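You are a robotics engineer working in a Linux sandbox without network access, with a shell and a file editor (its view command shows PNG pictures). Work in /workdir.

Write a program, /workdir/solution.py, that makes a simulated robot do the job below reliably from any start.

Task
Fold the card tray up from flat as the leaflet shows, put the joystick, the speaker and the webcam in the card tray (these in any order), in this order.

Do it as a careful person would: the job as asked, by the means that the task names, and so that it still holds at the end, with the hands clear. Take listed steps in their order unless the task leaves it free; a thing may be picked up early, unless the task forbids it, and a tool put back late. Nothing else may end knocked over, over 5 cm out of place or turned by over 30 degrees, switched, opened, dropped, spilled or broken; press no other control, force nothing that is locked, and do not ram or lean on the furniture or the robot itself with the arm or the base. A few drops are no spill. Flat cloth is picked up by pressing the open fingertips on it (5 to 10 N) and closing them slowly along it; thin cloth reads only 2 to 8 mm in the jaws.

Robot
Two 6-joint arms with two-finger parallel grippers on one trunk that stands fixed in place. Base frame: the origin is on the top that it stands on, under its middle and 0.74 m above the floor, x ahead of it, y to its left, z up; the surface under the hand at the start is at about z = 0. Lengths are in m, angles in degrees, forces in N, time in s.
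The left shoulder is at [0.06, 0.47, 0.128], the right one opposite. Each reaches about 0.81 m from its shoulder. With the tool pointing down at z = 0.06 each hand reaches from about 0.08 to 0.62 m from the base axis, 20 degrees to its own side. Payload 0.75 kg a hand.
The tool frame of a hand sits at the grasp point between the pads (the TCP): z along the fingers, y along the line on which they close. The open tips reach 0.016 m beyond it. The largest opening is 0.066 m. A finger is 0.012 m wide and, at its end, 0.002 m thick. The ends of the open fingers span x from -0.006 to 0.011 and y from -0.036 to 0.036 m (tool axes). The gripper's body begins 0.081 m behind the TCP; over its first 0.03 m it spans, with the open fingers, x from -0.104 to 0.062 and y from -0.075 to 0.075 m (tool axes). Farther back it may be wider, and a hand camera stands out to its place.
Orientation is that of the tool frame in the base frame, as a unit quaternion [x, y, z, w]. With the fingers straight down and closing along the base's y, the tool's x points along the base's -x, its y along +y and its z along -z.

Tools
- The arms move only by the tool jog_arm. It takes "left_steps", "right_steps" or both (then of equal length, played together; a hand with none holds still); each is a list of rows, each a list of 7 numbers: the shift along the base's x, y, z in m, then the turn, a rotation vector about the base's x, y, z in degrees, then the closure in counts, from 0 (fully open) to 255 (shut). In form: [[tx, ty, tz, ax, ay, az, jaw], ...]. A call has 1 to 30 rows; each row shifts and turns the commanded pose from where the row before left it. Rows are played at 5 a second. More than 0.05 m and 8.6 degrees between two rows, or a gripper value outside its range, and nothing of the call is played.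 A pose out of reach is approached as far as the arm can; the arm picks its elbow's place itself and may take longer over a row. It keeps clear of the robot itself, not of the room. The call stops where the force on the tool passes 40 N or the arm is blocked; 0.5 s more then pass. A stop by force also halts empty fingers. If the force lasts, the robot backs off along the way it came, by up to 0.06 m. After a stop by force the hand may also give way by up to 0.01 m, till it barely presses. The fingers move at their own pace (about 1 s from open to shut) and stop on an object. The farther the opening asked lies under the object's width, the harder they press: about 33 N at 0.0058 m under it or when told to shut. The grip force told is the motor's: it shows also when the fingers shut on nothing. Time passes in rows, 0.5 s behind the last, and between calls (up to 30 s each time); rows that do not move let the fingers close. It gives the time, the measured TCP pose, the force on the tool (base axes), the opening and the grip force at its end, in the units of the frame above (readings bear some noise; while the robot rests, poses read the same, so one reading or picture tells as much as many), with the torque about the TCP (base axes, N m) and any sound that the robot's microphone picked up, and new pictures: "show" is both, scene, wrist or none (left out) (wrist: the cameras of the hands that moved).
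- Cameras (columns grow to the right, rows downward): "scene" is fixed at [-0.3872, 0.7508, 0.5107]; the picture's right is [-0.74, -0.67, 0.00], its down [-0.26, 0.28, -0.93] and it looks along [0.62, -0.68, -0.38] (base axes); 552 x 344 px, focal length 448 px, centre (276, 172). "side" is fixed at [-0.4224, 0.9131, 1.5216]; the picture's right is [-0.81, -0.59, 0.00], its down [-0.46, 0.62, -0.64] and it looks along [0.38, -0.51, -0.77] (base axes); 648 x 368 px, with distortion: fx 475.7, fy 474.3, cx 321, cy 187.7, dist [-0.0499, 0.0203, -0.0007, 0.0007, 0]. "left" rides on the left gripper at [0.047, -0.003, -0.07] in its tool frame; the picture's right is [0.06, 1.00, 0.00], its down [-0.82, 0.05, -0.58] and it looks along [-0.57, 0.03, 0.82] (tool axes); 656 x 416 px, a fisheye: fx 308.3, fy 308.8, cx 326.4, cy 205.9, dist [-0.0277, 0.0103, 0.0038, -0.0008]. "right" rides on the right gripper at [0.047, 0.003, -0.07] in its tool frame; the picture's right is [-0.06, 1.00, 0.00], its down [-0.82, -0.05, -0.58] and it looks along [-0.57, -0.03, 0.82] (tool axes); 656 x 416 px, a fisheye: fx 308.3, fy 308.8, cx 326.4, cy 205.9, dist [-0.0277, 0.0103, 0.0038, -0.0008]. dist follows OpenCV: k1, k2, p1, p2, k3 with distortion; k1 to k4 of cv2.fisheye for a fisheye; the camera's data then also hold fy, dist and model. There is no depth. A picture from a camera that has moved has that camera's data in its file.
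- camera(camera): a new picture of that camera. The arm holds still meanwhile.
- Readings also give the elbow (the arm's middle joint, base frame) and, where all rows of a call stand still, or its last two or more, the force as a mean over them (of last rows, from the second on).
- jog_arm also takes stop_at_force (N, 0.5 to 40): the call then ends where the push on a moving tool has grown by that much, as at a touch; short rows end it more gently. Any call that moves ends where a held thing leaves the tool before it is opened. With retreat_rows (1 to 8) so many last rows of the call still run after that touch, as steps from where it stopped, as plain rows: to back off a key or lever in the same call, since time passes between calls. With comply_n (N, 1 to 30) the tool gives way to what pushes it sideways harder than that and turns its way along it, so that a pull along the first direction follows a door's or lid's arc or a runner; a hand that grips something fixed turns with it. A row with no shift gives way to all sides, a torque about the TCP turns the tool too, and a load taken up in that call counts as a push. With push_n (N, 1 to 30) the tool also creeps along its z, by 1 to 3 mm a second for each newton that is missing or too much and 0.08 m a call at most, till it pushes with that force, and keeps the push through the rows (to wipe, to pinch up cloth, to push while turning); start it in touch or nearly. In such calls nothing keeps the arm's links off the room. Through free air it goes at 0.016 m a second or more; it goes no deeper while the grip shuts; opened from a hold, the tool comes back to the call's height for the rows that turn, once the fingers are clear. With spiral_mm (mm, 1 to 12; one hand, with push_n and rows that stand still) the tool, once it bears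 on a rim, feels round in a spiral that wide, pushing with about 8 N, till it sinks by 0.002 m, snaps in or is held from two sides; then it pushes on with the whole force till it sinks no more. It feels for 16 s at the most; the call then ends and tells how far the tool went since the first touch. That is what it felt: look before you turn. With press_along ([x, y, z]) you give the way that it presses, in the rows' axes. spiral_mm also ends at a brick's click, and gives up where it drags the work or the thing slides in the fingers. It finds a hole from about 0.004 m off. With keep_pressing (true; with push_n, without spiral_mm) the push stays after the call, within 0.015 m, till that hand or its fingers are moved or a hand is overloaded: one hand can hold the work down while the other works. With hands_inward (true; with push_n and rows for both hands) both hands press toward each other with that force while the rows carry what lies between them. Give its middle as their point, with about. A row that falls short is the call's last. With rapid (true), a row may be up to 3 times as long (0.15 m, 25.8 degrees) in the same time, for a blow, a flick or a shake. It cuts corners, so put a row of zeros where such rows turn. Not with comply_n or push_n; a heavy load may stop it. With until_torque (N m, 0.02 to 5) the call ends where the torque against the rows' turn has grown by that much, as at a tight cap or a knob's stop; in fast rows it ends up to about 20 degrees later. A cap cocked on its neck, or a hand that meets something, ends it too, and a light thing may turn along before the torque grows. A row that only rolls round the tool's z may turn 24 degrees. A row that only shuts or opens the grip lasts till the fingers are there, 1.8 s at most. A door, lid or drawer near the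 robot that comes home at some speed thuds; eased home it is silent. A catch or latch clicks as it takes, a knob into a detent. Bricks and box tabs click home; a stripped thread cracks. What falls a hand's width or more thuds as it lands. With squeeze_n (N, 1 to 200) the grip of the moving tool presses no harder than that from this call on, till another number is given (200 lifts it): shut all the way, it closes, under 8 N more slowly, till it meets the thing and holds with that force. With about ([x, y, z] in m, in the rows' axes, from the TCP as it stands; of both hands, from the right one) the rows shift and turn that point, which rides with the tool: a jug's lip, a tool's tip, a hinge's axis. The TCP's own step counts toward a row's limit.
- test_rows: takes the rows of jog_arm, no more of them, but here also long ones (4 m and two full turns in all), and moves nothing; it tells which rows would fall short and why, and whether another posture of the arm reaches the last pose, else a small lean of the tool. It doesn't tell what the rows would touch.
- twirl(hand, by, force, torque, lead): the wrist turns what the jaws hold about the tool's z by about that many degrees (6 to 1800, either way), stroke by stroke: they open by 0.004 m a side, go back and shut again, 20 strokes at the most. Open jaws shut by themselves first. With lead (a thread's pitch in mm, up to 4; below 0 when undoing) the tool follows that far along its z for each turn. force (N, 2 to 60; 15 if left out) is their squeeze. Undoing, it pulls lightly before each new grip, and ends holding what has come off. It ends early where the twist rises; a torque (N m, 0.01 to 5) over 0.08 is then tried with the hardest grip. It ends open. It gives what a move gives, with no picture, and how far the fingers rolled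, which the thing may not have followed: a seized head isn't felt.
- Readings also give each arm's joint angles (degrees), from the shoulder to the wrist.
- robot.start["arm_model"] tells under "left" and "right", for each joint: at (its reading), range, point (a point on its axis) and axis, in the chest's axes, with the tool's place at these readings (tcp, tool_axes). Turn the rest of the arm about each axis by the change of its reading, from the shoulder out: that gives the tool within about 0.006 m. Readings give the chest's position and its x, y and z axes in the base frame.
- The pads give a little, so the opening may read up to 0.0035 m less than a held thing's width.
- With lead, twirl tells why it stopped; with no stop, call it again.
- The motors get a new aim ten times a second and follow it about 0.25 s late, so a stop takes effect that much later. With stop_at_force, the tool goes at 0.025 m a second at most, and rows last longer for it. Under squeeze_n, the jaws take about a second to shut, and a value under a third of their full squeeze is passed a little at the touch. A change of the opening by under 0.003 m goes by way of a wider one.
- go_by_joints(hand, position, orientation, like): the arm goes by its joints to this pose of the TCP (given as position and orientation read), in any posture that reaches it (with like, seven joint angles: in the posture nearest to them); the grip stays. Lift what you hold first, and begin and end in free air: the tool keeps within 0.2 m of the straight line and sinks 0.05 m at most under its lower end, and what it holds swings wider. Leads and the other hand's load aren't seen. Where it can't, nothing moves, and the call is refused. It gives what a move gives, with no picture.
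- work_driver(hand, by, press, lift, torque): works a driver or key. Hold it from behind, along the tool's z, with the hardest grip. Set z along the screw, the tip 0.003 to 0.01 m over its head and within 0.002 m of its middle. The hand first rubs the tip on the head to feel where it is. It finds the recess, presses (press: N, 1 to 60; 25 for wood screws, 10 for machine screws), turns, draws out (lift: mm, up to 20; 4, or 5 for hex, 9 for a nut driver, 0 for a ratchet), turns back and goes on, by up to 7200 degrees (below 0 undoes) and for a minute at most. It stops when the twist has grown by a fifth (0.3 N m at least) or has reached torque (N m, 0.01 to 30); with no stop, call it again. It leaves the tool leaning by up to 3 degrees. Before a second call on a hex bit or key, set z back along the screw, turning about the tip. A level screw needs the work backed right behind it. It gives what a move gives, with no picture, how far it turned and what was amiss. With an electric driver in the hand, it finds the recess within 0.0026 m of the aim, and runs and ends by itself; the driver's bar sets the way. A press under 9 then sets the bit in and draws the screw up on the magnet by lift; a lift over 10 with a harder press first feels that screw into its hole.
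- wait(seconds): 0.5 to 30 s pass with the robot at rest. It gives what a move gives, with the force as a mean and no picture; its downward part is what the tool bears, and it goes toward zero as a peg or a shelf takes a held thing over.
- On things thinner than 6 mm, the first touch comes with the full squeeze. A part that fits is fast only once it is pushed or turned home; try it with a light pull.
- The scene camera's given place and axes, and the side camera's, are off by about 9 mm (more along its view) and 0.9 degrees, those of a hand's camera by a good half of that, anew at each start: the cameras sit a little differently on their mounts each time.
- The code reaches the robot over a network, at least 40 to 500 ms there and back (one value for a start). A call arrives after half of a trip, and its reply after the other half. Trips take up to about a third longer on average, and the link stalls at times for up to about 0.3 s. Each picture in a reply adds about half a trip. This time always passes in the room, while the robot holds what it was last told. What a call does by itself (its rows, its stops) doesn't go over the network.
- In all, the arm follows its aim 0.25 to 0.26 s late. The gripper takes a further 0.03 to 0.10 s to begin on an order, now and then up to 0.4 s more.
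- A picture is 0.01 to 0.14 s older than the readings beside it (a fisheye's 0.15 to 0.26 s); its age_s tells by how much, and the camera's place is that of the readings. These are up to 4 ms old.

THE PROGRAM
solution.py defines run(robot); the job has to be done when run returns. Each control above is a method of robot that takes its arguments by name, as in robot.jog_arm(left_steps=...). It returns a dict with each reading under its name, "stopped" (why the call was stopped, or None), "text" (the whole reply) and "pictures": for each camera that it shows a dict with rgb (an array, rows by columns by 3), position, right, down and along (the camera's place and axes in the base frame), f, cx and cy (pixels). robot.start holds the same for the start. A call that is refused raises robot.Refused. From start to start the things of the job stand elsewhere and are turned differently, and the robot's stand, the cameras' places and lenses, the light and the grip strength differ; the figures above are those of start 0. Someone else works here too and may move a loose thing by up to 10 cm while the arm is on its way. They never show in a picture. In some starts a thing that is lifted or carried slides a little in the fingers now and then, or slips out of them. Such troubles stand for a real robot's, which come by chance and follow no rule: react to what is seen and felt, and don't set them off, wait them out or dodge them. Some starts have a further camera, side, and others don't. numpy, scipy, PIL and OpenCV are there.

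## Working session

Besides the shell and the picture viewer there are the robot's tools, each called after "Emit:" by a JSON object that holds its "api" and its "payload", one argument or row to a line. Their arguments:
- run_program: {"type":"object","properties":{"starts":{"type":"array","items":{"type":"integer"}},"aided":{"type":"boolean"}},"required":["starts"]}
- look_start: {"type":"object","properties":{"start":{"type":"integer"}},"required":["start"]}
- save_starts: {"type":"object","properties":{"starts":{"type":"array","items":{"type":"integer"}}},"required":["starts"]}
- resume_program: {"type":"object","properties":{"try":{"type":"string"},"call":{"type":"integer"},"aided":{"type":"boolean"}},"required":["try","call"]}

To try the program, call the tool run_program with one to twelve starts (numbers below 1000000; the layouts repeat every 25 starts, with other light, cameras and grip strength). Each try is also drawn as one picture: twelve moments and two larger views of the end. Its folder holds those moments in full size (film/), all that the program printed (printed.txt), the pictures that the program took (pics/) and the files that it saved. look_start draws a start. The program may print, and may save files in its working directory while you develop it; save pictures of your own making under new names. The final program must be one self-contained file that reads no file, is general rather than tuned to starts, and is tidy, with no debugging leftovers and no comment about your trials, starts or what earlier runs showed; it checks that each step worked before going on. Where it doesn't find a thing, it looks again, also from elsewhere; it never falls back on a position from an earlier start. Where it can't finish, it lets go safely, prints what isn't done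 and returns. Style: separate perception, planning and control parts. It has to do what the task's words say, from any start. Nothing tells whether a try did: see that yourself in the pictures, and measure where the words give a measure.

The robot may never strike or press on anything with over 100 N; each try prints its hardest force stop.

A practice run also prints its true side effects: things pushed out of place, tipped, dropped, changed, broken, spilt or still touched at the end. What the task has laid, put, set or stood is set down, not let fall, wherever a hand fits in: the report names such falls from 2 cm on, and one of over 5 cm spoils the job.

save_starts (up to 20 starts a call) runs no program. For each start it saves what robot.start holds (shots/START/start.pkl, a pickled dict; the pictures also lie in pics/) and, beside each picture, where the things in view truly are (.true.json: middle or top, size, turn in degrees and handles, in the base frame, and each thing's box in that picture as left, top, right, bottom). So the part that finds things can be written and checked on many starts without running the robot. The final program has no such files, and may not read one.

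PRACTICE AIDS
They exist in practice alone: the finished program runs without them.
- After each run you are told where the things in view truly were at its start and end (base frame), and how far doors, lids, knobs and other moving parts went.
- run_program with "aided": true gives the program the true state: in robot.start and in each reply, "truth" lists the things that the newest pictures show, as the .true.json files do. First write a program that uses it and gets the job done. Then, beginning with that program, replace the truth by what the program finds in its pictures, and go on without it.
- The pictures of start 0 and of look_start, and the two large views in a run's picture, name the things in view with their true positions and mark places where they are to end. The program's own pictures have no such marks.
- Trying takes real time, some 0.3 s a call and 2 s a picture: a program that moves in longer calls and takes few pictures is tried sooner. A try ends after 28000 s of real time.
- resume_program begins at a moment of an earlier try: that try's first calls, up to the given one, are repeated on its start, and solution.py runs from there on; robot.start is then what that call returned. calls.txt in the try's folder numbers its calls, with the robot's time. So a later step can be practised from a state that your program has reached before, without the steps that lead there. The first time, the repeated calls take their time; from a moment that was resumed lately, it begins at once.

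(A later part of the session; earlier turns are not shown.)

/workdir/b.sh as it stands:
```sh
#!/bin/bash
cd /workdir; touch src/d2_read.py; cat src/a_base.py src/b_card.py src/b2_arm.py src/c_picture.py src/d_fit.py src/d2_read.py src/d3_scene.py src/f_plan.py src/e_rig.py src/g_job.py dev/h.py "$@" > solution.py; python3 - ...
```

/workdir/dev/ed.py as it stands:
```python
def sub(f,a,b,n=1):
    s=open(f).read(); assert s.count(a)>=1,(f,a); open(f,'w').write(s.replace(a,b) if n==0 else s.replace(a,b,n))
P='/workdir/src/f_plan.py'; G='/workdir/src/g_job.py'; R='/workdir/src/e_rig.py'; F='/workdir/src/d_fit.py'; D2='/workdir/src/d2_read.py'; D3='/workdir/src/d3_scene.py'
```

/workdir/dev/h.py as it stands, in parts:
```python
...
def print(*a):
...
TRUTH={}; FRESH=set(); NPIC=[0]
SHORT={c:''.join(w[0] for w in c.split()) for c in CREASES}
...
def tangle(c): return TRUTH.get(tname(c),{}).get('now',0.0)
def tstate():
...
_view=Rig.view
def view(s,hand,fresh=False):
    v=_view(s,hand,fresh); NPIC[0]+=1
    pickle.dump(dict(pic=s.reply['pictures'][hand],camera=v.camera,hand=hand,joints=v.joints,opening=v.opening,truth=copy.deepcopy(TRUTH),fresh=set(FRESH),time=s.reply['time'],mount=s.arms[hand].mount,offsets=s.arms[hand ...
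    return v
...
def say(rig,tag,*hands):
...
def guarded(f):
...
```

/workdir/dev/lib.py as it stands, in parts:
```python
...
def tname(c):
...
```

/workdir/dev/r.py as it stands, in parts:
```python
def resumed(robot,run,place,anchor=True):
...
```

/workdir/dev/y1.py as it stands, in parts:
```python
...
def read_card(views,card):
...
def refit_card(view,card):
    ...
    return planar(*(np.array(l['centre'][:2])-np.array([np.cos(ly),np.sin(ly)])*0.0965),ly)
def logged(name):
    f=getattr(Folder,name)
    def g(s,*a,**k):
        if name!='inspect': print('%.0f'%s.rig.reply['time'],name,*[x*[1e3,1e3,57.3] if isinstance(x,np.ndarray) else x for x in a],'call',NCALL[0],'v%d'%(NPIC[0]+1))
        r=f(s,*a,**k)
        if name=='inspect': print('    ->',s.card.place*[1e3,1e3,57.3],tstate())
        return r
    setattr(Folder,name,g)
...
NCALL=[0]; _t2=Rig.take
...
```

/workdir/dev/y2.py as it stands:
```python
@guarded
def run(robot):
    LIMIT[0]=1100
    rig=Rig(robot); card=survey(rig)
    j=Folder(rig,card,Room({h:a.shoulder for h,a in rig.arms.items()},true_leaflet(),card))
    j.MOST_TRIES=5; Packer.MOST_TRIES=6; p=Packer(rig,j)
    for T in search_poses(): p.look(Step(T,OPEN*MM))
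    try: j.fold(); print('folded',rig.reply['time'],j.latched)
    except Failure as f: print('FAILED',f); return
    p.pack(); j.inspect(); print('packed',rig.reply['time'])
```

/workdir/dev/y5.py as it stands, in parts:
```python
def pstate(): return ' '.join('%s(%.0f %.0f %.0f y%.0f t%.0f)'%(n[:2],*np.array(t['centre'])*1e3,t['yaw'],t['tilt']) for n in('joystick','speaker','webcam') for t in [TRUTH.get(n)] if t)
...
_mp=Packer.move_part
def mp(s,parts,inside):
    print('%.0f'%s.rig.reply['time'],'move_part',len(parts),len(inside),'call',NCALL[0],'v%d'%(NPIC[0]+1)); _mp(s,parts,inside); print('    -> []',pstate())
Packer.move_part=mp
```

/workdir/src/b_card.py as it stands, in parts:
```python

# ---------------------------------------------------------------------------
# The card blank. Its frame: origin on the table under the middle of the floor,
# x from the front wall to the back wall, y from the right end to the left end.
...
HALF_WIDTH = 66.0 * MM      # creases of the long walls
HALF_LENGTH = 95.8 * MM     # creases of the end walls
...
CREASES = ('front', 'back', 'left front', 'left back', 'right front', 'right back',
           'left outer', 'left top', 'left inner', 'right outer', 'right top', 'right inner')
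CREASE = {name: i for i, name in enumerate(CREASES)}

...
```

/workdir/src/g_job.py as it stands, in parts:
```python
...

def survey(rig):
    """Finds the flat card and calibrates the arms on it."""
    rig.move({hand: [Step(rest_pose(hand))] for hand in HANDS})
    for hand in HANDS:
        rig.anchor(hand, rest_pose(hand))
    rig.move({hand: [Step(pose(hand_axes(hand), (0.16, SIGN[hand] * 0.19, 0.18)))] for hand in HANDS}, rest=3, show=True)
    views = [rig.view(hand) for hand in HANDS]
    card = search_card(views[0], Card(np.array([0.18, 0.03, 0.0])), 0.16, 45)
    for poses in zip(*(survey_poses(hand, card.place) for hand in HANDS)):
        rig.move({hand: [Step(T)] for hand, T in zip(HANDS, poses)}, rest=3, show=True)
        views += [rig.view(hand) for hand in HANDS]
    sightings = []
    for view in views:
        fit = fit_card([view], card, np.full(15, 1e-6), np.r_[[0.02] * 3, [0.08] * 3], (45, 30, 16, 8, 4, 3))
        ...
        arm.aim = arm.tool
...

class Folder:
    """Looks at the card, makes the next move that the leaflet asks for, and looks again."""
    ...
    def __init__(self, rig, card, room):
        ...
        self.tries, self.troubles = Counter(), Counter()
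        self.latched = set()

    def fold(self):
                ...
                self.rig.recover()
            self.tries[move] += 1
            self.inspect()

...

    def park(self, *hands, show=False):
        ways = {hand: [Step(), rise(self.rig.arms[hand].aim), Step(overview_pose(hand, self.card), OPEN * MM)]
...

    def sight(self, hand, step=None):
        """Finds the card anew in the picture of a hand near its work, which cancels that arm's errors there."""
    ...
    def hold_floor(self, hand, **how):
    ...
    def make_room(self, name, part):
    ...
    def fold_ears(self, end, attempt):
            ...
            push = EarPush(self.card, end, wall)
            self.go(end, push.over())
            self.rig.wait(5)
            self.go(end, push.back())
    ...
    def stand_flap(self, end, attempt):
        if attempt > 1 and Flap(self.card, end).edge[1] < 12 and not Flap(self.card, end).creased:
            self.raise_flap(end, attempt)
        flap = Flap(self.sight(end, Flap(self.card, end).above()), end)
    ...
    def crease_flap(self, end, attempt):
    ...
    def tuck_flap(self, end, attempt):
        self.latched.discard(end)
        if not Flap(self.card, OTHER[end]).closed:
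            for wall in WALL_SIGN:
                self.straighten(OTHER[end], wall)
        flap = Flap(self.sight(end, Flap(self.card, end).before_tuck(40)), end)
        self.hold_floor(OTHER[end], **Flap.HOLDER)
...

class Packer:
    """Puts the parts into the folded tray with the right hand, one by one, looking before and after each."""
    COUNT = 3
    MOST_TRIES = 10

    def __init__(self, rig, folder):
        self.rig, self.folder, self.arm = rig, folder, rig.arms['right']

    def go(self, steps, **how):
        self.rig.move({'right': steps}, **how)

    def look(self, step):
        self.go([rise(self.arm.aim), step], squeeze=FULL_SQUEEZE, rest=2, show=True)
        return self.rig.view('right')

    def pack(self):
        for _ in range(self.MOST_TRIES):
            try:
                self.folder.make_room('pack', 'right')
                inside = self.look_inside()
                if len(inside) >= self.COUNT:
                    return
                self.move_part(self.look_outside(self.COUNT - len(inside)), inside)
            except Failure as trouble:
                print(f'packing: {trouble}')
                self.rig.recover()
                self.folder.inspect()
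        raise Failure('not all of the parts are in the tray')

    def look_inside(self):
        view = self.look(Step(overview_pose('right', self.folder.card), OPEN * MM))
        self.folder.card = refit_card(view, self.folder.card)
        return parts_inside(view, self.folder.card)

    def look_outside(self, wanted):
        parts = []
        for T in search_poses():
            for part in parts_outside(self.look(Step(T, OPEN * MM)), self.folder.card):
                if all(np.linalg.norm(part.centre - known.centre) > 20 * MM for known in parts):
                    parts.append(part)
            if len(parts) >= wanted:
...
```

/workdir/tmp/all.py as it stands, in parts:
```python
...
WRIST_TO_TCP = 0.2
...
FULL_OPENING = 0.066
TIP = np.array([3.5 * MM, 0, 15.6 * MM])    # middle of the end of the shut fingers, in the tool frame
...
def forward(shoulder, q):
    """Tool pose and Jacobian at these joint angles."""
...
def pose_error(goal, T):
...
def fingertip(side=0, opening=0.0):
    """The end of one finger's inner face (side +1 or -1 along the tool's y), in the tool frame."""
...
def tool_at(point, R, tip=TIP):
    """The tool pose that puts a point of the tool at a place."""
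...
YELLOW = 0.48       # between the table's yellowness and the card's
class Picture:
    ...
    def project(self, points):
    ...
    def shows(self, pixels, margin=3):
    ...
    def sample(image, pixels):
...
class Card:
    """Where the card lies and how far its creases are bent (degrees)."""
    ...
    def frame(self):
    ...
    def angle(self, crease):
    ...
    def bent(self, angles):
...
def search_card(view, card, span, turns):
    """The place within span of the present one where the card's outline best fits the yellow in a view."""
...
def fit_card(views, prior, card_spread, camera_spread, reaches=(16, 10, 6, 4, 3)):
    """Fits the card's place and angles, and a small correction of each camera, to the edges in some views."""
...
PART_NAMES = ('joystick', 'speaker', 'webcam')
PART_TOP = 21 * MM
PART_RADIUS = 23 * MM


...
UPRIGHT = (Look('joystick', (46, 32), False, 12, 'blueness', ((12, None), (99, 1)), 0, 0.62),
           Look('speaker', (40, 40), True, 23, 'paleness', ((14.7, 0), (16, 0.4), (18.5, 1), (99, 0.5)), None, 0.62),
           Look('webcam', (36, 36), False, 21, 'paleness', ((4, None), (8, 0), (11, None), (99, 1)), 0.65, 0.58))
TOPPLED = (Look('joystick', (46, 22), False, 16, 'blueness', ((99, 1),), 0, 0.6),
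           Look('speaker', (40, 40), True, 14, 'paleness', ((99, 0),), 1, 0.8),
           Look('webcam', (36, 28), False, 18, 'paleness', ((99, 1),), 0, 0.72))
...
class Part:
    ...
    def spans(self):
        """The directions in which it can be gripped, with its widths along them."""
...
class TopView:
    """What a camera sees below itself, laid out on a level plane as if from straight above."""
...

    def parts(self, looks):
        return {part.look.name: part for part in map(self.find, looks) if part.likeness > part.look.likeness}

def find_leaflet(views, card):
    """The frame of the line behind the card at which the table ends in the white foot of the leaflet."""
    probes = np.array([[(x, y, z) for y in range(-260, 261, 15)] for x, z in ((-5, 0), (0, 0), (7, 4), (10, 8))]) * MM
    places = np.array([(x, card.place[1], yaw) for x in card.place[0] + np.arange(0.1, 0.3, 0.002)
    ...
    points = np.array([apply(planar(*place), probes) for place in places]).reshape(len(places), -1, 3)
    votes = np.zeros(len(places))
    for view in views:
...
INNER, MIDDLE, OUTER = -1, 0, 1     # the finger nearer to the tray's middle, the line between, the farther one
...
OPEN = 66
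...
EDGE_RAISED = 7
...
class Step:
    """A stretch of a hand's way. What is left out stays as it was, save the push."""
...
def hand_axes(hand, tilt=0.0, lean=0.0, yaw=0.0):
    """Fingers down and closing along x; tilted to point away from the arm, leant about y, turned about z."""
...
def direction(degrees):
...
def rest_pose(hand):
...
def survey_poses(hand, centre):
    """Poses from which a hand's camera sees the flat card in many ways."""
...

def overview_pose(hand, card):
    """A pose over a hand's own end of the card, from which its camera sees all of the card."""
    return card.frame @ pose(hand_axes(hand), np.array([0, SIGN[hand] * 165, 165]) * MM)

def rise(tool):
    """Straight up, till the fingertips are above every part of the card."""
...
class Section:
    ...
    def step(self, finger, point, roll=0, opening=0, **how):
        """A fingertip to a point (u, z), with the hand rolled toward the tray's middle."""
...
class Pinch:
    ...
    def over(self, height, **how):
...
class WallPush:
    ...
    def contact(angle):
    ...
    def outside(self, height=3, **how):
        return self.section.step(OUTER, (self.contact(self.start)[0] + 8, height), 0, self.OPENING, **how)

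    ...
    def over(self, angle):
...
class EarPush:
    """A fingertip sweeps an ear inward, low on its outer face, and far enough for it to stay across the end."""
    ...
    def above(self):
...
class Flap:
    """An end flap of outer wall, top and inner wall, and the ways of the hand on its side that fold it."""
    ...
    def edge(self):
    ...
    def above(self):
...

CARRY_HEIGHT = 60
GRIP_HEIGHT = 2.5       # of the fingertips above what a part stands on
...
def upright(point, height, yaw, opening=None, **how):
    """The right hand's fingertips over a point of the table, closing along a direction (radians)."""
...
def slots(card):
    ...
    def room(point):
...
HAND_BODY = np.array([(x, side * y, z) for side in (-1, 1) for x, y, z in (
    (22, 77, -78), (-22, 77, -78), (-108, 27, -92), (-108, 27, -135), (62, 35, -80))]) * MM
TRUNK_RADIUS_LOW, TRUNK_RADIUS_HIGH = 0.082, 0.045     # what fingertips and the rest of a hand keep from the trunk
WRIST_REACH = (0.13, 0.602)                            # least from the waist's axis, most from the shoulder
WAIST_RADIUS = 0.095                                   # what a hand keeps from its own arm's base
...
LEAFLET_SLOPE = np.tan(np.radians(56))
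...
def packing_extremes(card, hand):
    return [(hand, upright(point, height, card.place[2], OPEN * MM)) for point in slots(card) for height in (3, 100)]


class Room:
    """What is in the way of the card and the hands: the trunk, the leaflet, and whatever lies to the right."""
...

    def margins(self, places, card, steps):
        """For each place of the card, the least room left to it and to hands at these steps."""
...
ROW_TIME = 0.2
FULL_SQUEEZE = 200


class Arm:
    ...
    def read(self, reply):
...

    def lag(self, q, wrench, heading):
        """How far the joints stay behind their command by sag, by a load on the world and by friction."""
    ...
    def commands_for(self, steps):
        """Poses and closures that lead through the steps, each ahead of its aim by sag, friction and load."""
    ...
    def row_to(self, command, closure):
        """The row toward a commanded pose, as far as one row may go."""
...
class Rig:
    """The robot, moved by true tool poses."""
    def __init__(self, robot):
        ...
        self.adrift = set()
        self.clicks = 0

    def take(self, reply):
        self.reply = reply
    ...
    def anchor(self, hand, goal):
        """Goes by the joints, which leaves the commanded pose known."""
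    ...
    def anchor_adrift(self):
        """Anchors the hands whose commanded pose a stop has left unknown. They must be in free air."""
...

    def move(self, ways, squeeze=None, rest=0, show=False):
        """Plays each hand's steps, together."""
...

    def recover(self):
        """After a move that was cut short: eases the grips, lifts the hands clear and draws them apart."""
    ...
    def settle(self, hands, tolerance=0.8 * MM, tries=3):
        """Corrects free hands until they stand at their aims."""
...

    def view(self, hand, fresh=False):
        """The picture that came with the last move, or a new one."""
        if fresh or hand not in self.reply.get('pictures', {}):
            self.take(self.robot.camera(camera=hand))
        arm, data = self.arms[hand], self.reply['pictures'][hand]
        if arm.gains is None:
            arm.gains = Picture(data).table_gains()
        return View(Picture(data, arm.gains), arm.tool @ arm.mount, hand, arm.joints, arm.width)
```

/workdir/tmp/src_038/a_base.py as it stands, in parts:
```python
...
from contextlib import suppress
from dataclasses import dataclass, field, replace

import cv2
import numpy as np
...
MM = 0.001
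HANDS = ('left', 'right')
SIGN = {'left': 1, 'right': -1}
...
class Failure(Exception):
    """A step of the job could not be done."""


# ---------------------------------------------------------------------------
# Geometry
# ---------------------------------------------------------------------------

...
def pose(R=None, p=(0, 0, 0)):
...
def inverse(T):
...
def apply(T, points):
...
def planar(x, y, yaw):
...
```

```bash
cd /workdir && cp -r src tmp/src_040 && python3 - <<'E'
exec(open('dev/ed.py').read())
# ---- leaflet with its right end
sub(D3,'''    """The frame of the line behind the card at which the table ends in the white foot of the leaflet."""
    probes = np.array([[(x, y, z) for y in range(-260, 261, 15)] for x, z in ((-5, 0), (0, 0), (7, 4), (10, 8))]) * MM''',
'''    """The frame at the right end of the line behind the card where the table ends in the leaflet's white foot."""
    probes = np.array([[(x, y, z) for y in range(-390, 261, 15)] for x, z in ((-5, 0), (0, 0), (7, 4), (10, 8))]) * MM''')
s=open(D3).read(); a=s.index("    votes = np.zeros(len(places))")
s=s[:a]+'''    votes = 0
    for view in views:
        picture = view.picture
        pixels = picture.project(apply(inverse(view.camera), points))
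        lit = picture.shows(pixels) & (picture.sample(picture.brightness, pixels) > 90)
        yellowness = np.where(lit, picture.sample(picture.yellowness, pixels), 1).reshape(len(places), 4, -1)
        table, foot = yellowness[:, :2], yellowness[:, 2:]
        votes += (table.max(axis=1) < YELLOW) & (foot.max(axis=1) < np.minimum(0.13, table.min(axis=1) - 0.08))
    totals = votes.sum(axis=1)
    if totals.max() < 20:
        raise Failure('the leaflet is not in sight')
    best = totals >= 0.95 * totals.max()
    first = np.argmax(np.convolve(votes[best].any(axis=0), np.ones(4), 'valid') == 4)
    return planar(*places[best].mean(axis=0)) @ pose(p=Y * (probes[0, first, 1] - 15 * MM))
'''
s=s.replace('''    def parts(self, looks):
''','''    def litter(self, card):
        """The points of the tray's floor on which something lies, in the card's frame."""
        bare = cv2.morphologyEx(np.uint8(self.yellow | ~self.seen), cv2.MORPH_CLOSE, np.ones((5, 5)))
        points = apply(inverse(card.frame), self.points[bare == 0])[:, :2]
        return points[(np.abs(points) < (56 * MM, 84 * MM)).all(axis=1)]

    def parts(self, looks):
''')
s=s.replace("PART_RADIUS = 23 * MM\n","")
open(D3,'w').write(s)

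# ---- planning of the parts
s=open(P).read(); a=s.index('CARRY_HEIGHT = 60'); b=s.index('# ---------------------------------------------------------------------------\n# Planning: where the card')
s=s[:a]+'''# Heights of the fingertips: to carry a part over the walls, to look at it, to grip it and to set it down.
CARRY_HEIGHT, HOVER_HEIGHT, GRIP_HEIGHT, SET_HEIGHT = 68, 47, 7, 3.5
SLOTS = [(0, 52 * MM), (0, 0), (0, -52 * MM)]
FOOTPRINT = np.array([40, 24]) * MM     # half of what a part and the fingers around it cover
WATCH_POSE = pose(hand_axes('left', 15), (0.2, 0.3, 0.2))


def search_poses():
    """Poses from which the right hand's camera looks down on the table beside the card."""
    places = ((0.18, -0.19), (0.22, -0.31), (0.1, -0.24), (0.3, -0.22), (0.2, -0.11), (0.03, -0.27), (0.33, -0.35))
    return [pose(hand_axes('right', -20), (x, y, 0.25)) for x, y in places]


def over_tray(card):
    """A pose from which the right hand's camera looks down on all of the tray's floor."""
    return card.frame @ tool_at((0, -0.055, 0.23), hand_axes('right', -14), np.array([47, 0, -70]) * MM)


def beyond_tray(card, points):
    """How far points of the table lie outside the tray's walls."""
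    local = apply(inverse(card.frame), np.c_[points, np.zeros(len(points))])
    return (np.abs(local[:, :2]) - (HALF_WIDTH, HALF_LENGTH)).max(axis=1)


def free_spot(card, litter):
    """The first free place of the row along the tray's middle, else the place that is least covered."""
    def covered(spot):
        return np.count_nonzero((np.abs(litter - spot) < FOOTPRINT).all(axis=1))

    grid = [(x * MM, y * MM) for x in (0, -8, 8, -16, 16) for y in sorted(range(-62, 63, 4), key=abs)]
    return apply(card.frame, (*min(SLOTS + grid, key=lambda spot: max(0, covered(spot) - 10)), 0))[:2]


@dataclass
class Grip:
    """How the right hand takes a part: the direction in which it closes (radians), its tilt and its opening."""
    yaw: float
    tilt: float
    opening: float

    def at(self, point, height, **how):
        R = hand_axes('right', self.tilt, yaw=-np.degrees(self.yaw))
        return Step(tool_at(np.r_[point, (height + 8) * MM], R, TIP - Z * 8 * MM), **how)

    def in_tray(self, card, spot, shoulder):
        """The grip turned square to the tray, and set upright as far as the arm needs to reach a spot."""
        for tilt in np.linspace(self.tilt, 0, 5):
            grip = replace(self, yaw=card.place[2], tilt=tilt)
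            if np.linalg.norm(apply(grip.at(spot, CARRY_HEIGHT).pose, -Z * WRIST_TO_TCP) - shoulder) < WRIST_REACH[1]:
                break
        return grip


def grips_for(part, others, card, room):
    """The ways to grip a part, those with the most room first."""
    options = []
    for (line, width), back, tilt in product(part.spans(), (0, np.pi), (0, -15, -28, 15)):
        grip = Grip(line - back, tilt, min(OPEN * MM, width + 22 * MM))
        T = grip.at(part.centre, GRIP_HEIGHT).pose
        tips, body = apply(T, [fingertip(side, grip.opening + 8 * MM) for side in (-1, 1)])[:, :2], apply(T, HAND_BODY)
        margins = [np.linalg.norm(tips - other.centre, axis=1).min() - max(other.look.size) / 2 * MM for other in others]
        margins += [(grip.opening - width) / 2, beyond_tray(card, tips).min() - 14 * MM, room.beside_leaflet(body),
                    np.linalg.norm(body[:, :2], axis=1).min() - TRUNK_RADIUS_HIGH - 10 * MM,
                    np.linalg.norm(body[:, :2] - room.shoulders['right'][:2], axis=1).min() - WAIST_RADIUS]
        if abs(grip.yaw) < np.radians(115):
            options.append((min(margins + [9 * MM]) - (2 * abs(grip.yaw) + 0.2 * abs(tilt) + 0.05 * width / MM) * MM, grip))
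    return [grip for _, grip in sorted(options, key=lambda option: -option[0])]


def carry_way(grip, placing, start, spot):
    """From a part's place to above its spot, around the leaflet and the trunk."""
    corner = (spot[0], np.clip(start[1], -0.22, spot[1]))
    return [grip.at(start, CARRY_HEIGHT, speed=0.08), placing.at(corner, CARRY_HEIGHT, speed=0.12),
            placing.at(spot, CARRY_HEIGHT, speed=0.12)]


'''+s[b:]
s=s.replace('''    return [(hand, upright(point, height, card.place[2], OPEN * MM)) for point in slots(card) for height in (3, 100)]
''','''    grip = Grip(card.place[2], 0, OPEN * MM)
    return [(hand, grip.at(apply(card.frame, (*slot, 0))[:2], height, opening=grip.opening))
            for slot in SLOTS for height in (SET_HEIGHT, 100)]
''')
s=s.replace('''    def margins(self, places''','''    def beside_leaflet(self, points):
        """The least room that some points have before the leaflet's face or past its right end."""
        x, y, z = apply(inverse(self.leaflet), points).T
        return np.maximum(z / LEAFLET_SLOPE - x, -y).min()

    def margins(self, places''')
s=s.replace('''        return self.section.step(OUTER, (self.contact(self.start)[0] + 8, height), 0, self.OPENING, **how)''',
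'''        edge = 47.2 * direction(max(0, self.start - 12))[0]
        return self.section.step(OUTER, (edge + 5, height), 0, self.OPENING, **how)''')
s=s.replace('''def overview_pose(hand, card):
    """A pose over a hand's own end of the card, from which its camera sees all of the card."""
    return card.frame @ pose(hand_axes(hand), np.array([0, SIGN[hand] * 165, 165]) * MM)''',
'''def overview_pose(hand, card, attempt=0):
    """A pose over a hand's own end of the card, from which its camera sees all of the card."""
    x, y, z = ((0, 165, 165), (15, 190, 215), (-15, 175, 135), (0, 230, 250))[attempt]
    return card.frame @ pose(hand_axes(hand), np.array([x, SIGN[hand] * y, z]) * MM)''')
open(P,'w').write(s+'\n')
sub('src/a_base.py','from dataclasses import dataclass, field, replace\n','from dataclasses import dataclass, field, replace\nfrom itertools import product\n')
sub('src/b_card.py',"CREASE = {name","EARS = CREASES[2:6]\nCREASE = {name")

# ---- rig
s=open(R).read(); a=s.index('    def move(self, ways'); b=s.index('    def recover(self)')
s=s[:a]+'''    def move(self, ways, squeeze=None, rest=0, show=False, carrying=False):
        """Plays each hand's steps, together. A thing that leaves the fingers ends the move only while carrying."""
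        if self.reply['time'] > self.deadline:
            raise TimeIsUp
        try:
            commands = {hand: self.arms[hand].commands_for(steps) for hand, steps in ways.items()}
            count = max(map(len, commands.values())) + rest
            for own in commands.values():
                own += own[-1:] * (count - len(own))
            idle = {hand: [(arm.command, arm.closure)] * count for hand, arm in self.arms.items() if hand not in ways}
            played = 0
            while played < count:
                stop = self.play({hand: own[played:played + 30] for hand, own in commands.items()},
                                 None if played else squeeze, show and played + 30 >= count)
                if stop and (carrying or 'left the tool' not in stop):
                    raise Failure(stop)
                commands.update(idle if stop else {})
                played += int(re.search(r'row (\\d+)', stop).group(1)) if stop else 30
        except Failure:
            for arm in self.arms.values():
                arm.aim, arm.push = arm.tool, np.zeros(3)
            raise

    def play(self, commands, squeeze, show):
        """One call of rows. Returns why it was cut short, if it was."""
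        before = {hand: self.arms[hand].command for hand in commands}
        call = {f'{hand}_steps': [self.arms[hand].row_to(*command) for command in own]
                for hand, own in commands.items()}
        call.update({'squeeze_n': squeeze} if squeeze else {}, **({'show': 'wrist'} if show else {}))
        try:
            reply = self.take(self.robot.jog_arm(**call))
        except self.robot.Refused as refusal:
            for hand, command in before.items():
                self.arms[hand].command = command
            return f'a move was refused: {refusal}'
        stop = reply['stopped'] or next((line for line in reply['text'].splitlines() if 'out of reach' in line), None)
        for arm in self.arms.values() if stop else ():
            arm.command = arm.read_pose
            self.adrift.add(arm.hand)
        return stop

    def can_reach(self, hand, steps):
        """Whether a hand could go through some steps without falling short or meeting the robot."""
        arm = self.arms[hand]
        try:
            commands = [command for command, _ in copy.copy(arm).commands_for(steps)]
            stops = [commands[k] for k in np.unique(np.linspace(0, len(commands) - 1, 30).astype(int))]
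            ways = [pose_error(goal, start) for start, goal in zip([arm.command] + stops, stops)]
            rows = [np.r_[way[:3], np.degrees(way[3:])].tolist() + [arm.closure] for way in ways]
            return 'short by' not in self.robot.test_rows(**{f'{hand}_steps': rows})['text']
        except (Failure, self.robot.Refused):
            return False

'''+s[b:]
s=s.replace("        self.clicks = 0\n","        self.clicks = 0\n        self.deadline = robot.start['time'] + MOST_TIME\n")
s=s.replace("FULL_SQUEEZE = 200\n","FULL_SQUEEZE = 200\nMOST_TIME = 3000\n")
open(R,'w').write(s)
sub('src/a_base.py','''    """A step of the job could not be done."""
''','''    """A step of the job could not be done."""


class TimeIsUp(Exception):
    """The job has taken far longer than it should."""
''')

# ---- job
s=open(G).read(); a=s.index('def survey(rig)'); b=s.index('class Folder')
s=s[:a]+'''def survey(rig, attempt):
    """Finds the flat card and calibrates the arms on it, then finds the leaflet."""
    rig.move({hand: [Step(rest_pose(hand), FULL_OPENING)] for hand in HANDS}, squeeze=FULL_SQUEEZE)
    for hand in HANDS:
        rig.anchor(hand, rest_pose(hand))
    rig.move({hand: [Step(pose(hand_axes(hand), (0.16, SIGN[hand] * 0.19, 0.18 + 0.025 * attempt)))] for hand in HANDS},
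             rest=3, show=True)
    views = [rig.view(hand) for hand in HANDS]
    card = search_card(views[attempt % 2], Card(np.array([0.18, 0.03, 0.0])), 0.16, 45)
    for poses in zip(*(survey_poses(hand, card.place) for hand in HANDS)):
        rig.move({hand: [Step(T)] for hand, T in zip(HANDS, poses)}, rest=3, show=True)
        views += [rig.view(hand) for hand in HANDS]
    sightings = []
    for view in views:
        fit = fit_card([view], card, np.full(15, 1e-6), np.r_[[0.02] * 3, [0.08] * 3], (45, 30, 16, 8, 4, 3))
        if fit.matched > 50:
            sightings.append((view, fit.matches[0]))
    if min(sum(view.hand == hand for view, _ in sightings) for hand in HANDS) < 4:
        raise Failure('the flat card is not in sight')
    models, place, misfit = calibrate(rig.arms, sightings, card.place)
    if misfit > 1.2 + 0.4 * attempt:
        raise Failure('the views of the flat card do not agree')
    for hand, arm in rig.arms.items():
        arm.offsets, arm.mount = models[hand]
        arm.aim = arm.tool
    card = Card(place)
    leaflet = find_leaflet([replace(view, camera=rig.arms[view.hand].camera_at(view.joints)) for view in views], card)
    return card, Room({hand: arm.shoulder for hand, arm in rig.arms.items()}, leaflet, card)


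'''+s[b:]
s=s.replace("        self.latched = set()\n","        self.swept, self.latched = set(), set()\n")
s=s.replace("""            self.tries[move] += 1
            self.inspect()""","""            self.tries[move] += 1
            self.inspect(part)""")
a=s.index('    def park(self'); b=s.index('    def sight(self')
s=s[:a]+'''    def park(self, *hands, attempt=0, show=False):
        ways = {hand: [Step(), rise(self.rig.arms[hand].aim), Step(overview_pose(hand, self.card, attempt), OPEN * MM)]
                for hand in hands}
        self.rig.move(ways, squeeze=FULL_SQUEEZE, rest=2 * show, show=show)

    def inspect(self, part=None):
        """Reads the card from above with both hands, from other places if need be."""
        for attempt in range(4):
            try:
                if self.rig.adrift:
                    self.park(*HANDS, attempt=attempt)
                    self.rig.anchor_adrift()
                self.park(*HANDS, attempt=attempt, show=True)
                card = read_card([self.rig.view(hand) for hand in HANDS], self.card, part)
            except Failure as trouble:
                print(f'looking at the card: {trouble}')
                if self.rig.adrift:
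                    self.rig.recover()
            else:
                self.card = card.bent({ear: min(card.angle(ear), 0) for ear in EARS if ear not in self.swept})
                return
        raise CardLost

'''+s[b:]
s=s.replace("""            self.go(end, push.over())
""","""            self.swept.add(f'{end} {wall}')
            self.go(end, push.over())
""")
s=s.replace("""        if attempt > 1 and Flap(self.card, end).edge[1] < 12 and not Flap(self.card, end).creased:
""","""        flap = Flap(self.card, end)
        if flap.edge[1] < (12 if attempt > 1 else EDGE_RAISED - 2) and not flap.creased:
""")
s=s.replace("""        self.latched.discard(end)
""","""        self.latched.discard(end)
        flap = Flap(self.card, end)
        if attempt % 3 == 2 and flap.outer + flap.fold < 125:
            return self.crease_flap(end, attempt)
""")
a=s.index('class Packer')
s=s[:a]+'''class Packer:
    """Puts the parts into the folded tray with the right hand, one by one, looking before and after each."""
    MOST_TRIES = 12

    def __init__(self, rig, folder):
        self.rig, self.folder, self.arm = rig, folder, rig.arms['right']
        self.missing = set(PART_NAMES)
        self.tries = Counter()

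    @property
    def card(self):
        return self.folder.card

    def pack(self):
        for _ in range(self.MOST_TRIES):
            try:
                self.folder.make_room('pack', 'right')
                top = self.look_inside()
                if not self.missing:
                    return
                self.move_part(self.look_outside(top), free_spot(self.card, top.litter(self.card)))
            except Failure as trouble:
                print(f'packing: {trouble}')
                self.rig.recover()
                self.folder.inspect()
        raise Failure('too many tries')

    def go(self, steps, **how):
        self.rig.move({'right': steps}, **how)

    def look(self, steps):
        self.go(steps, squeeze=FULL_SQUEEZE, rest=3, show=True)
        return self.rig.view('right')

    def look_from(self, T):
        return self.look([rise(self.arm.aim), Step(T, OPEN * MM)])

    def parts_in(self, top, looks, inside):
        """The missing parts that a view shows inside the tray, or outside it."""
        parts = top.parts([look for look in looks if look.name in self.missing])
        return {name: part for name, part in parts.items() if (beyond_tray(self.card, [part.centre])[0] < 0) == inside}

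    def look_inside(self):
        if not np.allclose(self.rig.arms['left'].aim, WATCH_POSE):
            self.rig.move({'left': [Step(WATCH_POSE, OPEN * MM)]})
        view = self.look_from(over_tray(self.card))
        self.folder.card = refit_card(view, self.card)
        top, self.missing = TopView(view), set(PART_NAMES)
        for looks in (UPRIGHT, TOPPLED):
            self.missing -= set(self.parts_in(top, [look for look in looks if self.tries[look.name]], True))
        return top

    def look_outside(self, top):
        tops, parts = [top], {}
        for T in search_poses():
            with suppress(Failure):
                tops.append(TopView(self.look_from(T)))
                parts.update(self.parts_in(tops[-1], UPRIGHT, False))
            if len(parts) == len(self.missing):
                return parts
        for looks, top in product((UPRIGHT, TOPPLED), tops):
            parts = {**self.parts_in(top, looks, False), **parts}
        if not parts:
            raise Failure('no part is in sight')
        return parts

    def move_part(self, parts, spot):
        name = min(parts, key=lambda name: (self.tries[name], -np.linalg.norm(parts[name].centre - self.arm.shoulder[:2])))
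        self.tries[name] += 1
        part, grip = self.approach(parts.pop(name), parts.values(), spot)
        self.go([grip.at(part.centre, GRIP_HEIGHT, speed=0.05)], rest=1)
        if apply(self.arm.tool, TIP)[2] > (GRIP_HEIGHT + 7) * MM:
            raise Failure(f'the fingers did not get down beside the {name}')
        self.go([Step(opening=0.0)], squeeze=22, rest=6)
        placing = grip.in_tray(self.card, spot, self.arm.shoulder)
        try:
            self.carry(carry_way(grip, placing, part.centre, spot))
            self.check_tray()
        except Failure:
            self.rig.anchor_adrift()
            self.carry([grip.at(part.centre, CARRY_HEIGHT, speed=0.08)])
            self.set_down(grip, part.centre, GRIP_HEIGHT - 1)
            raise
        self.set_down(placing, spot, SET_HEIGHT)

    def approach(self, part, others, spot):
        """Comes to a halt just over a part, following it if it has been moved meanwhile."""
        for _ in range(4):
            grip = self.choose_grip(part, others, spot)
            view = self.look([grip.at(part.centre, 75, opening=grip.opening), grip.at(part.centre, HOVER_HEIGHT, speed=0.1)])
            seen = TopView(view).parts([part.look]).get(part.look.name)
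            if seen is None:
                break
            turned = min((np.arcsin(np.sin(2 * (line - grip.yaw))) / 2 for line, _ in seen.spans()), key=abs)
            shift, part = np.linalg.norm(seen.centre - part.centre), seen
            if shift < 12 * MM and abs(turned) < np.radians(16):
                grip = replace(grip, yaw=grip.yaw + turned * (not part.look.round))
                self.go([grip.at(part.centre, HOVER_HEIGHT - 4, speed=0.05)], rest=1)
                self.rig.settle(['right'], 1.5 * MM, 2)
                return part, grip
        raise Failure(f'the {part.look.name} is not where it was')

    def choose_grip(self, part, others, spot):
        for grip in grips_for(part, others, self.card, self.folder.room)[:40]:
            way = carry_way(grip, grip.in_tray(self.card, spot, self.arm.shoulder), part.centre, spot)
            if self.rig.can_reach('right', [grip.at(part.centre, 75), grip.at(part.centre, 0, speed=0.06)] + way):
                return grip
        raise Failure(f'the {part.look.name} is out of reach')

    def check_tray(self):
        """The left hand makes sure that the tray has not been moved while the right hand was away."""
        refit_card(self.rig.view('left'), self.card)

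    def carry(self, steps, **how):
        if self.arm.width > 8 * MM:
            self.go(steps, carrying=True, **how)
        if self.arm.width <= 8 * MM:
            raise Failure('the part is not in the hand')

    def set_down(self, grip, point, height):
        self.carry([grip.at(point, height + 10, speed=0.06), grip.at(point, height, speed=0.025)], rest=2)
        self.go([Step(opening=min(OPEN * MM, self.arm.width + 14 * MM), rows=4)], squeeze=FULL_SQUEEZE)
        self.go([grip.at(point, 75, speed=0.08)])


# ---------------------------------------------------------------------------
# Control: the job
# ---------------------------------------------------------------------------

def find_work(rig):
    for attempt in range(4):
        try:
            return survey(rig, attempt)
        except (Failure, rig.robot.Refused) as trouble:
            print(f'looking for the card: {trouble}')
            if rig.adrift:
                rig.recover()
    raise CardLost


def withdraw(rig):
    """Takes the hands clear of the work."""
    rig.deadline = np.inf
    for _ in range(2):
        try:
            return rig.move({hand: [rise(arm.aim), Step(rest_pose(hand), FULL_OPENING)] for hand, arm in rig.arms.items()})
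        except Failure:
            rig.recover()


def run(robot):
    rig, packer = Rig(robot), None
    try:
        folder = Folder(rig, *find_work(rig))
        folder.fold()
        packer = Packer(rig, folder)
        packer.pack()
    except (Failure, GiveUp) as reason:
        left = f'not in the tray: {", ".join(sorted(packer.missing))}' if packer else 'the tray is not folded and packed'
        print(f'Not done ({reason}); {left}.')
        rig.deadline = np.inf
        rig.recover()
    withdraw(rig)
'''
s=s.replace("raise CardLost","raise GiveUp('the card cannot be made out')")
open(G,'w').write(s)
sub('src/a_base.py','''class TimeIsUp(Exception):
    """The job has taken far longer than it should."""''','''class GiveUp(Exception):
    """There is no use in going on."""''')
sub(R,'raise TimeIsUp',"raise GiveUp('it takes too long')")
sub(R,'''    def lag(self, q''','''    def camera_at(self, joints):
        return forward(self.shoulder, joints + self.offsets)[0] @ self.mount

    def lag(self, q''')
sub(R,"arm.tool @ arm.mount, hand","arm.camera_at(arm.joints), hand")

# ---- dev files
s=open('dev/y1.py').read(); s=s[s.index('def logged'):]
s=s.replace("print('    ->',s.card.place*[1e3,1e3,57.3],tstate())","print('    ->',s.card.place*[1e3,1e3,57.3],tstate() if TRUTH else estate(s.card),mismatch(s.card))")
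s='''def estate(card): return '(%.0f %.0f y%.0f) '%tuple(card.place*[1e3,1e3,57.3])+' '.join('%s=%.0f'%(SHORT[k],card.angle(k)) for k in CREASES if abs(card.angle(k))>2.5)
def mismatch(card): return ' '.join('!%s%.0f'%(SHORT[k],card.angle(k)) for k in CREASES if tname(k) in FRESH and abs(card.angle(k)-tangle(k))>7)
_cal=calibrate
def calibrate(arms,sightings,place):
    r=_cal(arms,sightings,place); print('misfit %.2f'%r[2],len(sightings)); return r
'''+s
open('dev/y1.py','w').write(s)
open('dev/y2.py','w').write('LIMIT[0]=1400\nFolder.MOST_TRIES=5; Packer.MOST_TRIES=7\n_pk=Packer.pack\ndef pk(s): print("folded %.0f"%s.rig.reply["time"],s.folder.latched); _pk(s); print("packed %.0f"%s.rig.reply["time"])\nPacker.pack=pk\nrun=guarded(run)\n')
sub('dev/y5.py',"""def mp(s,parts,inside):
    print('%.0f'%s.rig.reply['time'],'move_part',len(parts),len(inside),'call',NCALL[0],'v%d'%(NPIC[0]+1)); _mp(s,parts,inside); print('    -> []',pstate())""",
"""def mp(s,parts,spot):
    print('%.0f'%s.rig.reply['time'],'move_part',*['%s%s%.2f'%(n[:2],(p.centre*1e3).round(),p.likeness) for n,p in parts.items()],'to',(spot*1e3).round(),'call',NCALL[0],'v%d'%(NPIC[0]+1)); _mp(s,parts,spot); print('    -> []',pstate())""")
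open('dev/y5.py','a').write('''
_cg=Packer.choose_grip
def cg(s,*a):
    t=s.rig.reply['time']; g=_cg(s,*a); print('  grip yaw %.0f tilt %.0f'%(np.degrees(g.yaw),g.tilt),a[0].look.name,(a[0].centre*1e3).round()); return g
Packer.choose_grip=cg
''')
sub('dev/r.py',"; j.inspect()\n    return j","; j.card=card.bent({c:tangle(c) for c in CREASES}); j.swept=set(EARS); j.inspect()\n    return j")
open('dev/z2.py','w').write('''@guarded
def run(robot):
    j=resumed(robot,'039_start1',(215,69,0)); rig=j.rig; end='left'
    j.sight(end,EarPush(j.card,end,'front').above()); print(estate(j.card))
    j.hold_floor('right',**EarPush.HOLDER); push=EarPush(j.card,end,'front')
    j.go(end,[push.above(),Step(rows=2),push.at(push.start,speed=0.08)],show=True); rig.view(end); say(rig,'start',*HANDS)
    for a in (-15,-8,0,8,16,25,40,60):
        j.go(end,[push.at(a,speed=0.05)],show=True); rig.view(end); rig.view('right'); say(rig,'at %d'%a,*HANDS)
''')
E
python3 tmp/l1.py; ./b.sh dev/y1.py dev/r.py dev/z2.py
```

```text
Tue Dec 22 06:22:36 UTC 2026Traceback (most recent call last):
  File "/workdir/tmp/l1.py", line 17, in <module>
    print(run,'votes',VOTES[-1],'dx %.1f dyaw %.1f'%(E[0,3]*1e3,np.degrees(np.arctan2(E[1,0],E[0,0]))),'card dx %.1f'%((card.place[0]-vs[0].card.place[0])*1e3),'gap %.0f'%((L[0,3]-card.place[0])*1e3),'%.1fs'%(time.time()-t0))
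                      ~~~~~^^^^
IndexError: list index out of range
```

Emit:
{"api": "resume_program", "payload": {
  "try": "039_start1",
  "call": 93,
  "aided": true
}}

```text
start 1: the program ran to its end; ended at 308 s after 9 calls; force stops 0; side effects: kit tray is still touched; kit tray left front ear is still touched; picture: runs/041_start1/film.png
truly, at the start (base frame, m): card tray middle [0.155, 0.028, 0.001], turned -76.0 degrees; joystick middle [0.313, -0.294, 0.02], turned 64.0 degrees; card tray inside top [0.159, 0.029, 0.002], turned -76.0 degrees; speaker middle [0.255, -0.266, 0.014], turned 64.0 degrees; webcam middle [0.194, -0.236, 0.018], turned 64.0 degrees; purple plug middle [0.536, 0.501, 0.007], turned 90.0 degrees; purple plug middle [0.536, 0.559, 0.007], turned 90.0 degrees; yellow plug middle [0.538, 0.617, 0.007], turned 90.0 degrees; kit parts tray middle [0.259, -0.268, 0.006], turned 64.0 degrees; yellow plug middle [0.538, 0.675, 0.007], turned 90.0 degrees; purple lead middle [0.648, 0.53, 0.003]; white plug middle [0.536, 0.733, 0.007], turned 90.0 degrees; yellow lead middle [0.648, 0.646, 0.003]; wiring chart middle [0.286, 0.82, 0.133], turned 90.0 degrees; folding leaflet middle [0.41, 0.097, 0.133], turned -93.0 degrees; card tray left back ear middle [0.211, 0.168, 0.001], turned to 0.0 degrees (shut 90.0, open 0.0)
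truly, at the end (base frame, m): card tray middle [0.216, 0.067, 0.001], turned -89.0 degrees; joystick middle [0.313, -0.294, 0.02], turned 64.0 degrees; card tray inside top [0.22, 0.067, 0.002], turned -89.0 degrees; speaker middle [0.255, -0.266, 0.014], turned 64.0 degrees; webcam middle [0.194, -0.236, 0.018], turned 64.0 degrees; card tray left front ear middle [0.145, 0.189, 0.023], turned to -6.2 degrees (shut 90.0, open 0.0); card tray left wall top middle [0.215, 0.212, 0.001], turned to 0.5 degrees (shut 90.0, open 0.0); card tray left outer wall middle [0.215, 0.186, 0.001], turned to 0.1 degrees (shut 90.0, open 0.0); card tray left inner wall middle [0.214, 0.236, 0.009], turned to 18.7 degrees (shut 90.0, open 0.0); card tray back wall middle [0.284, 0.068, 0.025], turned to 84.7 degrees (shut 90.0, open 0.0); card tray front wall middle [0.149, 0.066, 0.025], turned to 88.5 degrees (shut 90.0, open 0.0); card tray right outer wall middle [0.217, -0.053, 0.001], turned to 0.1 degrees (shut 90.0, open 0.0); card tray right back ear middle [0.285, -0.055, 0.023], turned to -0.6 degrees (shut 90.0, open 0.0); card tray right wall top middle [0.217, -0.078, 0.001], turned to 0.6 degrees (shut 90.0, open 0.0); card tray right front ear middle [0.144, -0.055, 0.023], turned to -12.7 degrees (shut 90.0, open 0.0); card tray left back ear middle [0.283, 0.19, 0.023], turned to -0.6 degrees (shut 90.0, open 0.0)
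truly, parts that move: card tray left back ear turns from 90 (shut) to 0 (open) degrees: 0 at the start, -12.5 to 0.2 on the way, -0.6 at the end; card tray left inner wall turns from 90 (shut) to 0 (open) degrees: 0 at the start, 0 to 43.6 on the way, 18.7 at the end; card tray left wall top turns from 90 (shut) to 0 (open) degrees: 0 at the start, 0 to 4.8 on the way, 0.5 at the end; card tray left outer wall turns from 90 (shut) to 0 (open) degrees: 0 at the start, -0.2 to 0.3 on the way, 0.1 at the end; card tray right inner wall turns from 90 (shut) to 0 (open) degrees: 0 at the start, -0.1 to 43.4 on the way, 18.7 at the end; card tray right wall top turns from 90 (shut) to 0 (open) degrees: 0 at the start, -0.1 to 4.2 on the way, 0.6 at the end; card tray right front ear turns from 90 (shut) to 0 (open) degrees: 0 at the start, -27.7 to 0.3 on the way, -12.7 at the end; card tray right outer wall turns from 90 (shut) to 0 (open) degrees: 0 at the start, -0.2 to 0.3 on the way, 0.1 at the end
```

```bash
cd /workdir && cut -c1-330 runs/041_start1/log.txt; cat runs/041_start1/printed.txt | tail -5
```

```text
    -> [219.4  67.8   0.9] (216 67 1 y1 t0) f=88 lf=-13 rf=-13 li=19 ri=19 
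(224 73 y2) f=89 b=88 lf=-12 rf=-18 li=18 ri=17
305 start l e[1 0 0] F[-1 -1 3] w30 g0 r e[-1 -1 1] F[2 6 21] w50 g0 (216 67 1 y1 t0) f=88 b=85 lf=-12 rf=-13 li=19 ri~19
line 2059, in run line 2107, in run line 2046, in view line 1576, in view line 2077, in t2 line 2039, in take KeyError: 'time' [] (216 67 1 y1 t0) f=88 b=85 lf=-6 rf=-13 li=19 ri~19
```

```bash
cd /workdir && python3 - <<'E'
exec(open('dev/ed.py').read())
sub(R,'''    def view(self, hand, fresh=False):
        """The picture that came with the last move, or a new one."""
        if fresh or hand not in self.reply.get('pictures', {}):
            self.take(self.robot.camera(camera=hand))
''','''    def view(self, hand):
        """The picture that came with the last move, or else a new one."""
        if hand not in self.reply.get('pictures', {}):
            self.reply = {**self.reply, 'pictures': self.robot.camera(camera=hand)['pictures']}
''')
sub('dev/h.py','def view(s,hand,fresh=False):\n    v=_view(s,hand,fresh)','def view(s,hand):\n    v=_view(s,hand)')
sub('tmp/l1.py',"'    if votes.max() < 10','    VOTES.append(votes.max())\\\\n    if votes.max() < 10'","'    if totals.max() < 20','    VOTES.append(totals.max())\\\\n    if totals.max() < 20'")
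sub('tmp/l1.py',"'gap %.0f'%","'end %.0f'%(E[1,3]*1e3+210),'gap %.0f'%")
E
python3 tmp/l1.py; ./b.sh dev/y1.py dev/r.py dev/z2.py
```

```text
039_start17 votes 185 dx -3.6 dyaw 0.1 card dx -6.1 end -14 gap 196 1.1s
039_start15 votes 176 dx 3.7 dyaw 1.5 card dx -5.1 end -47 gap 190 0.9s
039_start12 votes 174 dx 0.7 dyaw -0.3 card dx 0.7 end -36 gap 131 0.9s
039_start1 votes 184 dx 6.9 dyaw -0.0 card dx 0.7 end -255 gap 137 0.9s
038_start7 votes 156 dx -2.5 dyaw -1.0 card dx -1.4 end -10 gap 188 0.9s
038_start11 votes 190 dx 7.6 dyaw 1.0 card dx 0.7 end -25 gap 93 0.9s
038_start0 votes 188 dx -16.1 dyaw -1.5 card dx -14.9 end -32 gap 157 1.0s
037_start22 votes 194 dx -2.2 dyaw -0.5 card dx -3.3 end -10 gap 126 0.9s
022_start5 votes 168 dx 0.4 dyaw -0.5 card dx 0.0 end -20 gap 133 0.9s
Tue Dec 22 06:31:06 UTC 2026
```

Emit:
{"api": "resume_program", "payload": {
  "try": "039_start1",
  "call": 93,
  "aided": true
}}

```text
start 1: the program ran to its end; ended at 324 s after 23 calls; force stops 0; side effects: kit tray is still touched; kit tray left front ear is still touched; picture: runs/042_start1/film.png
truly, at the start (base frame, m): card tray middle [0.155, 0.028, 0.001], turned -76.0 degrees; joystick middle [0.313, -0.294, 0.02], turned 64.0 degrees; card tray inside top [0.159, 0.029, 0.002], turned -76.0 degrees; speaker middle [0.255, -0.266, 0.014], turned 64.0 degrees; webcam middle [0.194, -0.236, 0.018], turned 64.0 degrees; purple plug middle [0.536, 0.501, 0.007], turned 90.0 degrees; purple plug middle [0.536, 0.559, 0.007], turned 90.0 degrees; yellow plug middle [0.538, 0.617, 0.007], turned 90.0 degrees; kit parts tray middle [0.259, -0.268, 0.006], turned 64.0 degrees; yellow plug middle [0.538, 0.675, 0.007], turned 90.0 degrees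; purple lead middle [0.648, 0.53, 0.003]; white plug middle [0.536, 0.733, 0.007], turned 90.0 degrees; yellow lead middle [0.648, 0.646, 0.003]; wiring chart middle [0.286, 0.82, 0.133], turned 90.0 degrees; folding leaflet middle [0.41, 0.097, 0.133], turned -93.0 degrees; card tray left back ear middle [0.211, 0.168, 0.001], turned to 0.0 degrees (shut 90.0, open 0.0)
truly, at the end (base frame, m): card tray middle [0.216, 0.067, 0.001], turned -89.0 degrees; joystick middle [0.313, -0.294, 0.02], turned 64.0 degrees; card tray inside top [0.22, 0.067, 0.002], turned -89.0 degrees; speaker middle [0.255, -0.266, 0.014], turned 64.0 degrees; webcam middle [0.194, -0.236, 0.018], turned 64.0 degrees; card tray left outer wall middle [0.215, 0.186, 0.001], turned to 0.1 degrees (shut 90.0, open 0.0); card tray left wall top middle [0.215, 0.212, 0.001], turned to 0.5 degrees (shut 90.0, open 0.0); card tray left front ear middle [0.174, 0.174, 0.024], turned to 60.2 degrees (shut 90.0, open 0.0); card tray left inner wall middle [0.214, 0.236, 0.009], turned to 18.7 degrees (shut 90.0, open 0.0); card tray back wall middle [0.284, 0.067, 0.025], turned to 84.7 degrees (shut 90.0, open 0.0); card tray left back ear middle [0.283, 0.19, 0.023], turned to -0.6 degrees (shut 90.0, open 0.0); card tray front wall middle [0.149, 0.066, 0.025], turned to 88.5 degrees (shut 90.0, open 0.0); card tray right outer wall middle [0.217, -0.053, 0.001], turned to 0.1 degrees (shut 90.0, open 0.0); card tray right back ear middle [0.285, -0.055, 0.023], turned to -0.6 degrees (shut 90.0, open 0.0); card tray right wall top middle [0.217, -0.079, 0.001], turned to 0.6 degrees (shut 90.0, open 0.0); card tray right front ear middle [0.144, -0.056, 0.023], turned to -12.6 degrees (shut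 90.0, open 0.0)
truly, parts that move: card tray left back ear turns from 90 (shut) to 0 (open) degrees: 0 at the start, -0.6 to 0 on the way, -0.6 at the end; card tray right inner wall turns from 90 (shut) to 0 (open) degrees: 18.7 at the start, 18.7 to 18.7 on the way, 18.7 at the end; card tray left inner wall turns from 90 (shut) to 0 (open) degrees: 18.7 at the start, 18.7 to 18.7 on the way, 18.7 at the end; card tray right back ear turns from 90 (shut) to 0 (open) degrees: -0.6 at the start, -0.6 to -0.6 on the way, -0.6 at the end; card tray right front ear turns from 90 (shut) to 0 (open) degrees: -12.7 at the start, -12.7 to -12.6 on the way, -12.6 at the end; card tray right wall top turns from 90 (shut) to 0 (open) degrees: 0.6 at the start, 0.6 to 0.6 on the way, 0.6 at the end; card tray left wall top turns from 90 (shut) to 0 (open) degrees: 0.5 at the start, 0.5 to 0.5 on the way, 0.5 at the end; card tray left front ear turns from 90 (shut) to 0 (open) degrees: -12.7 at the start, -12.7 to 60.2 on the way, 60.2 at the end
```

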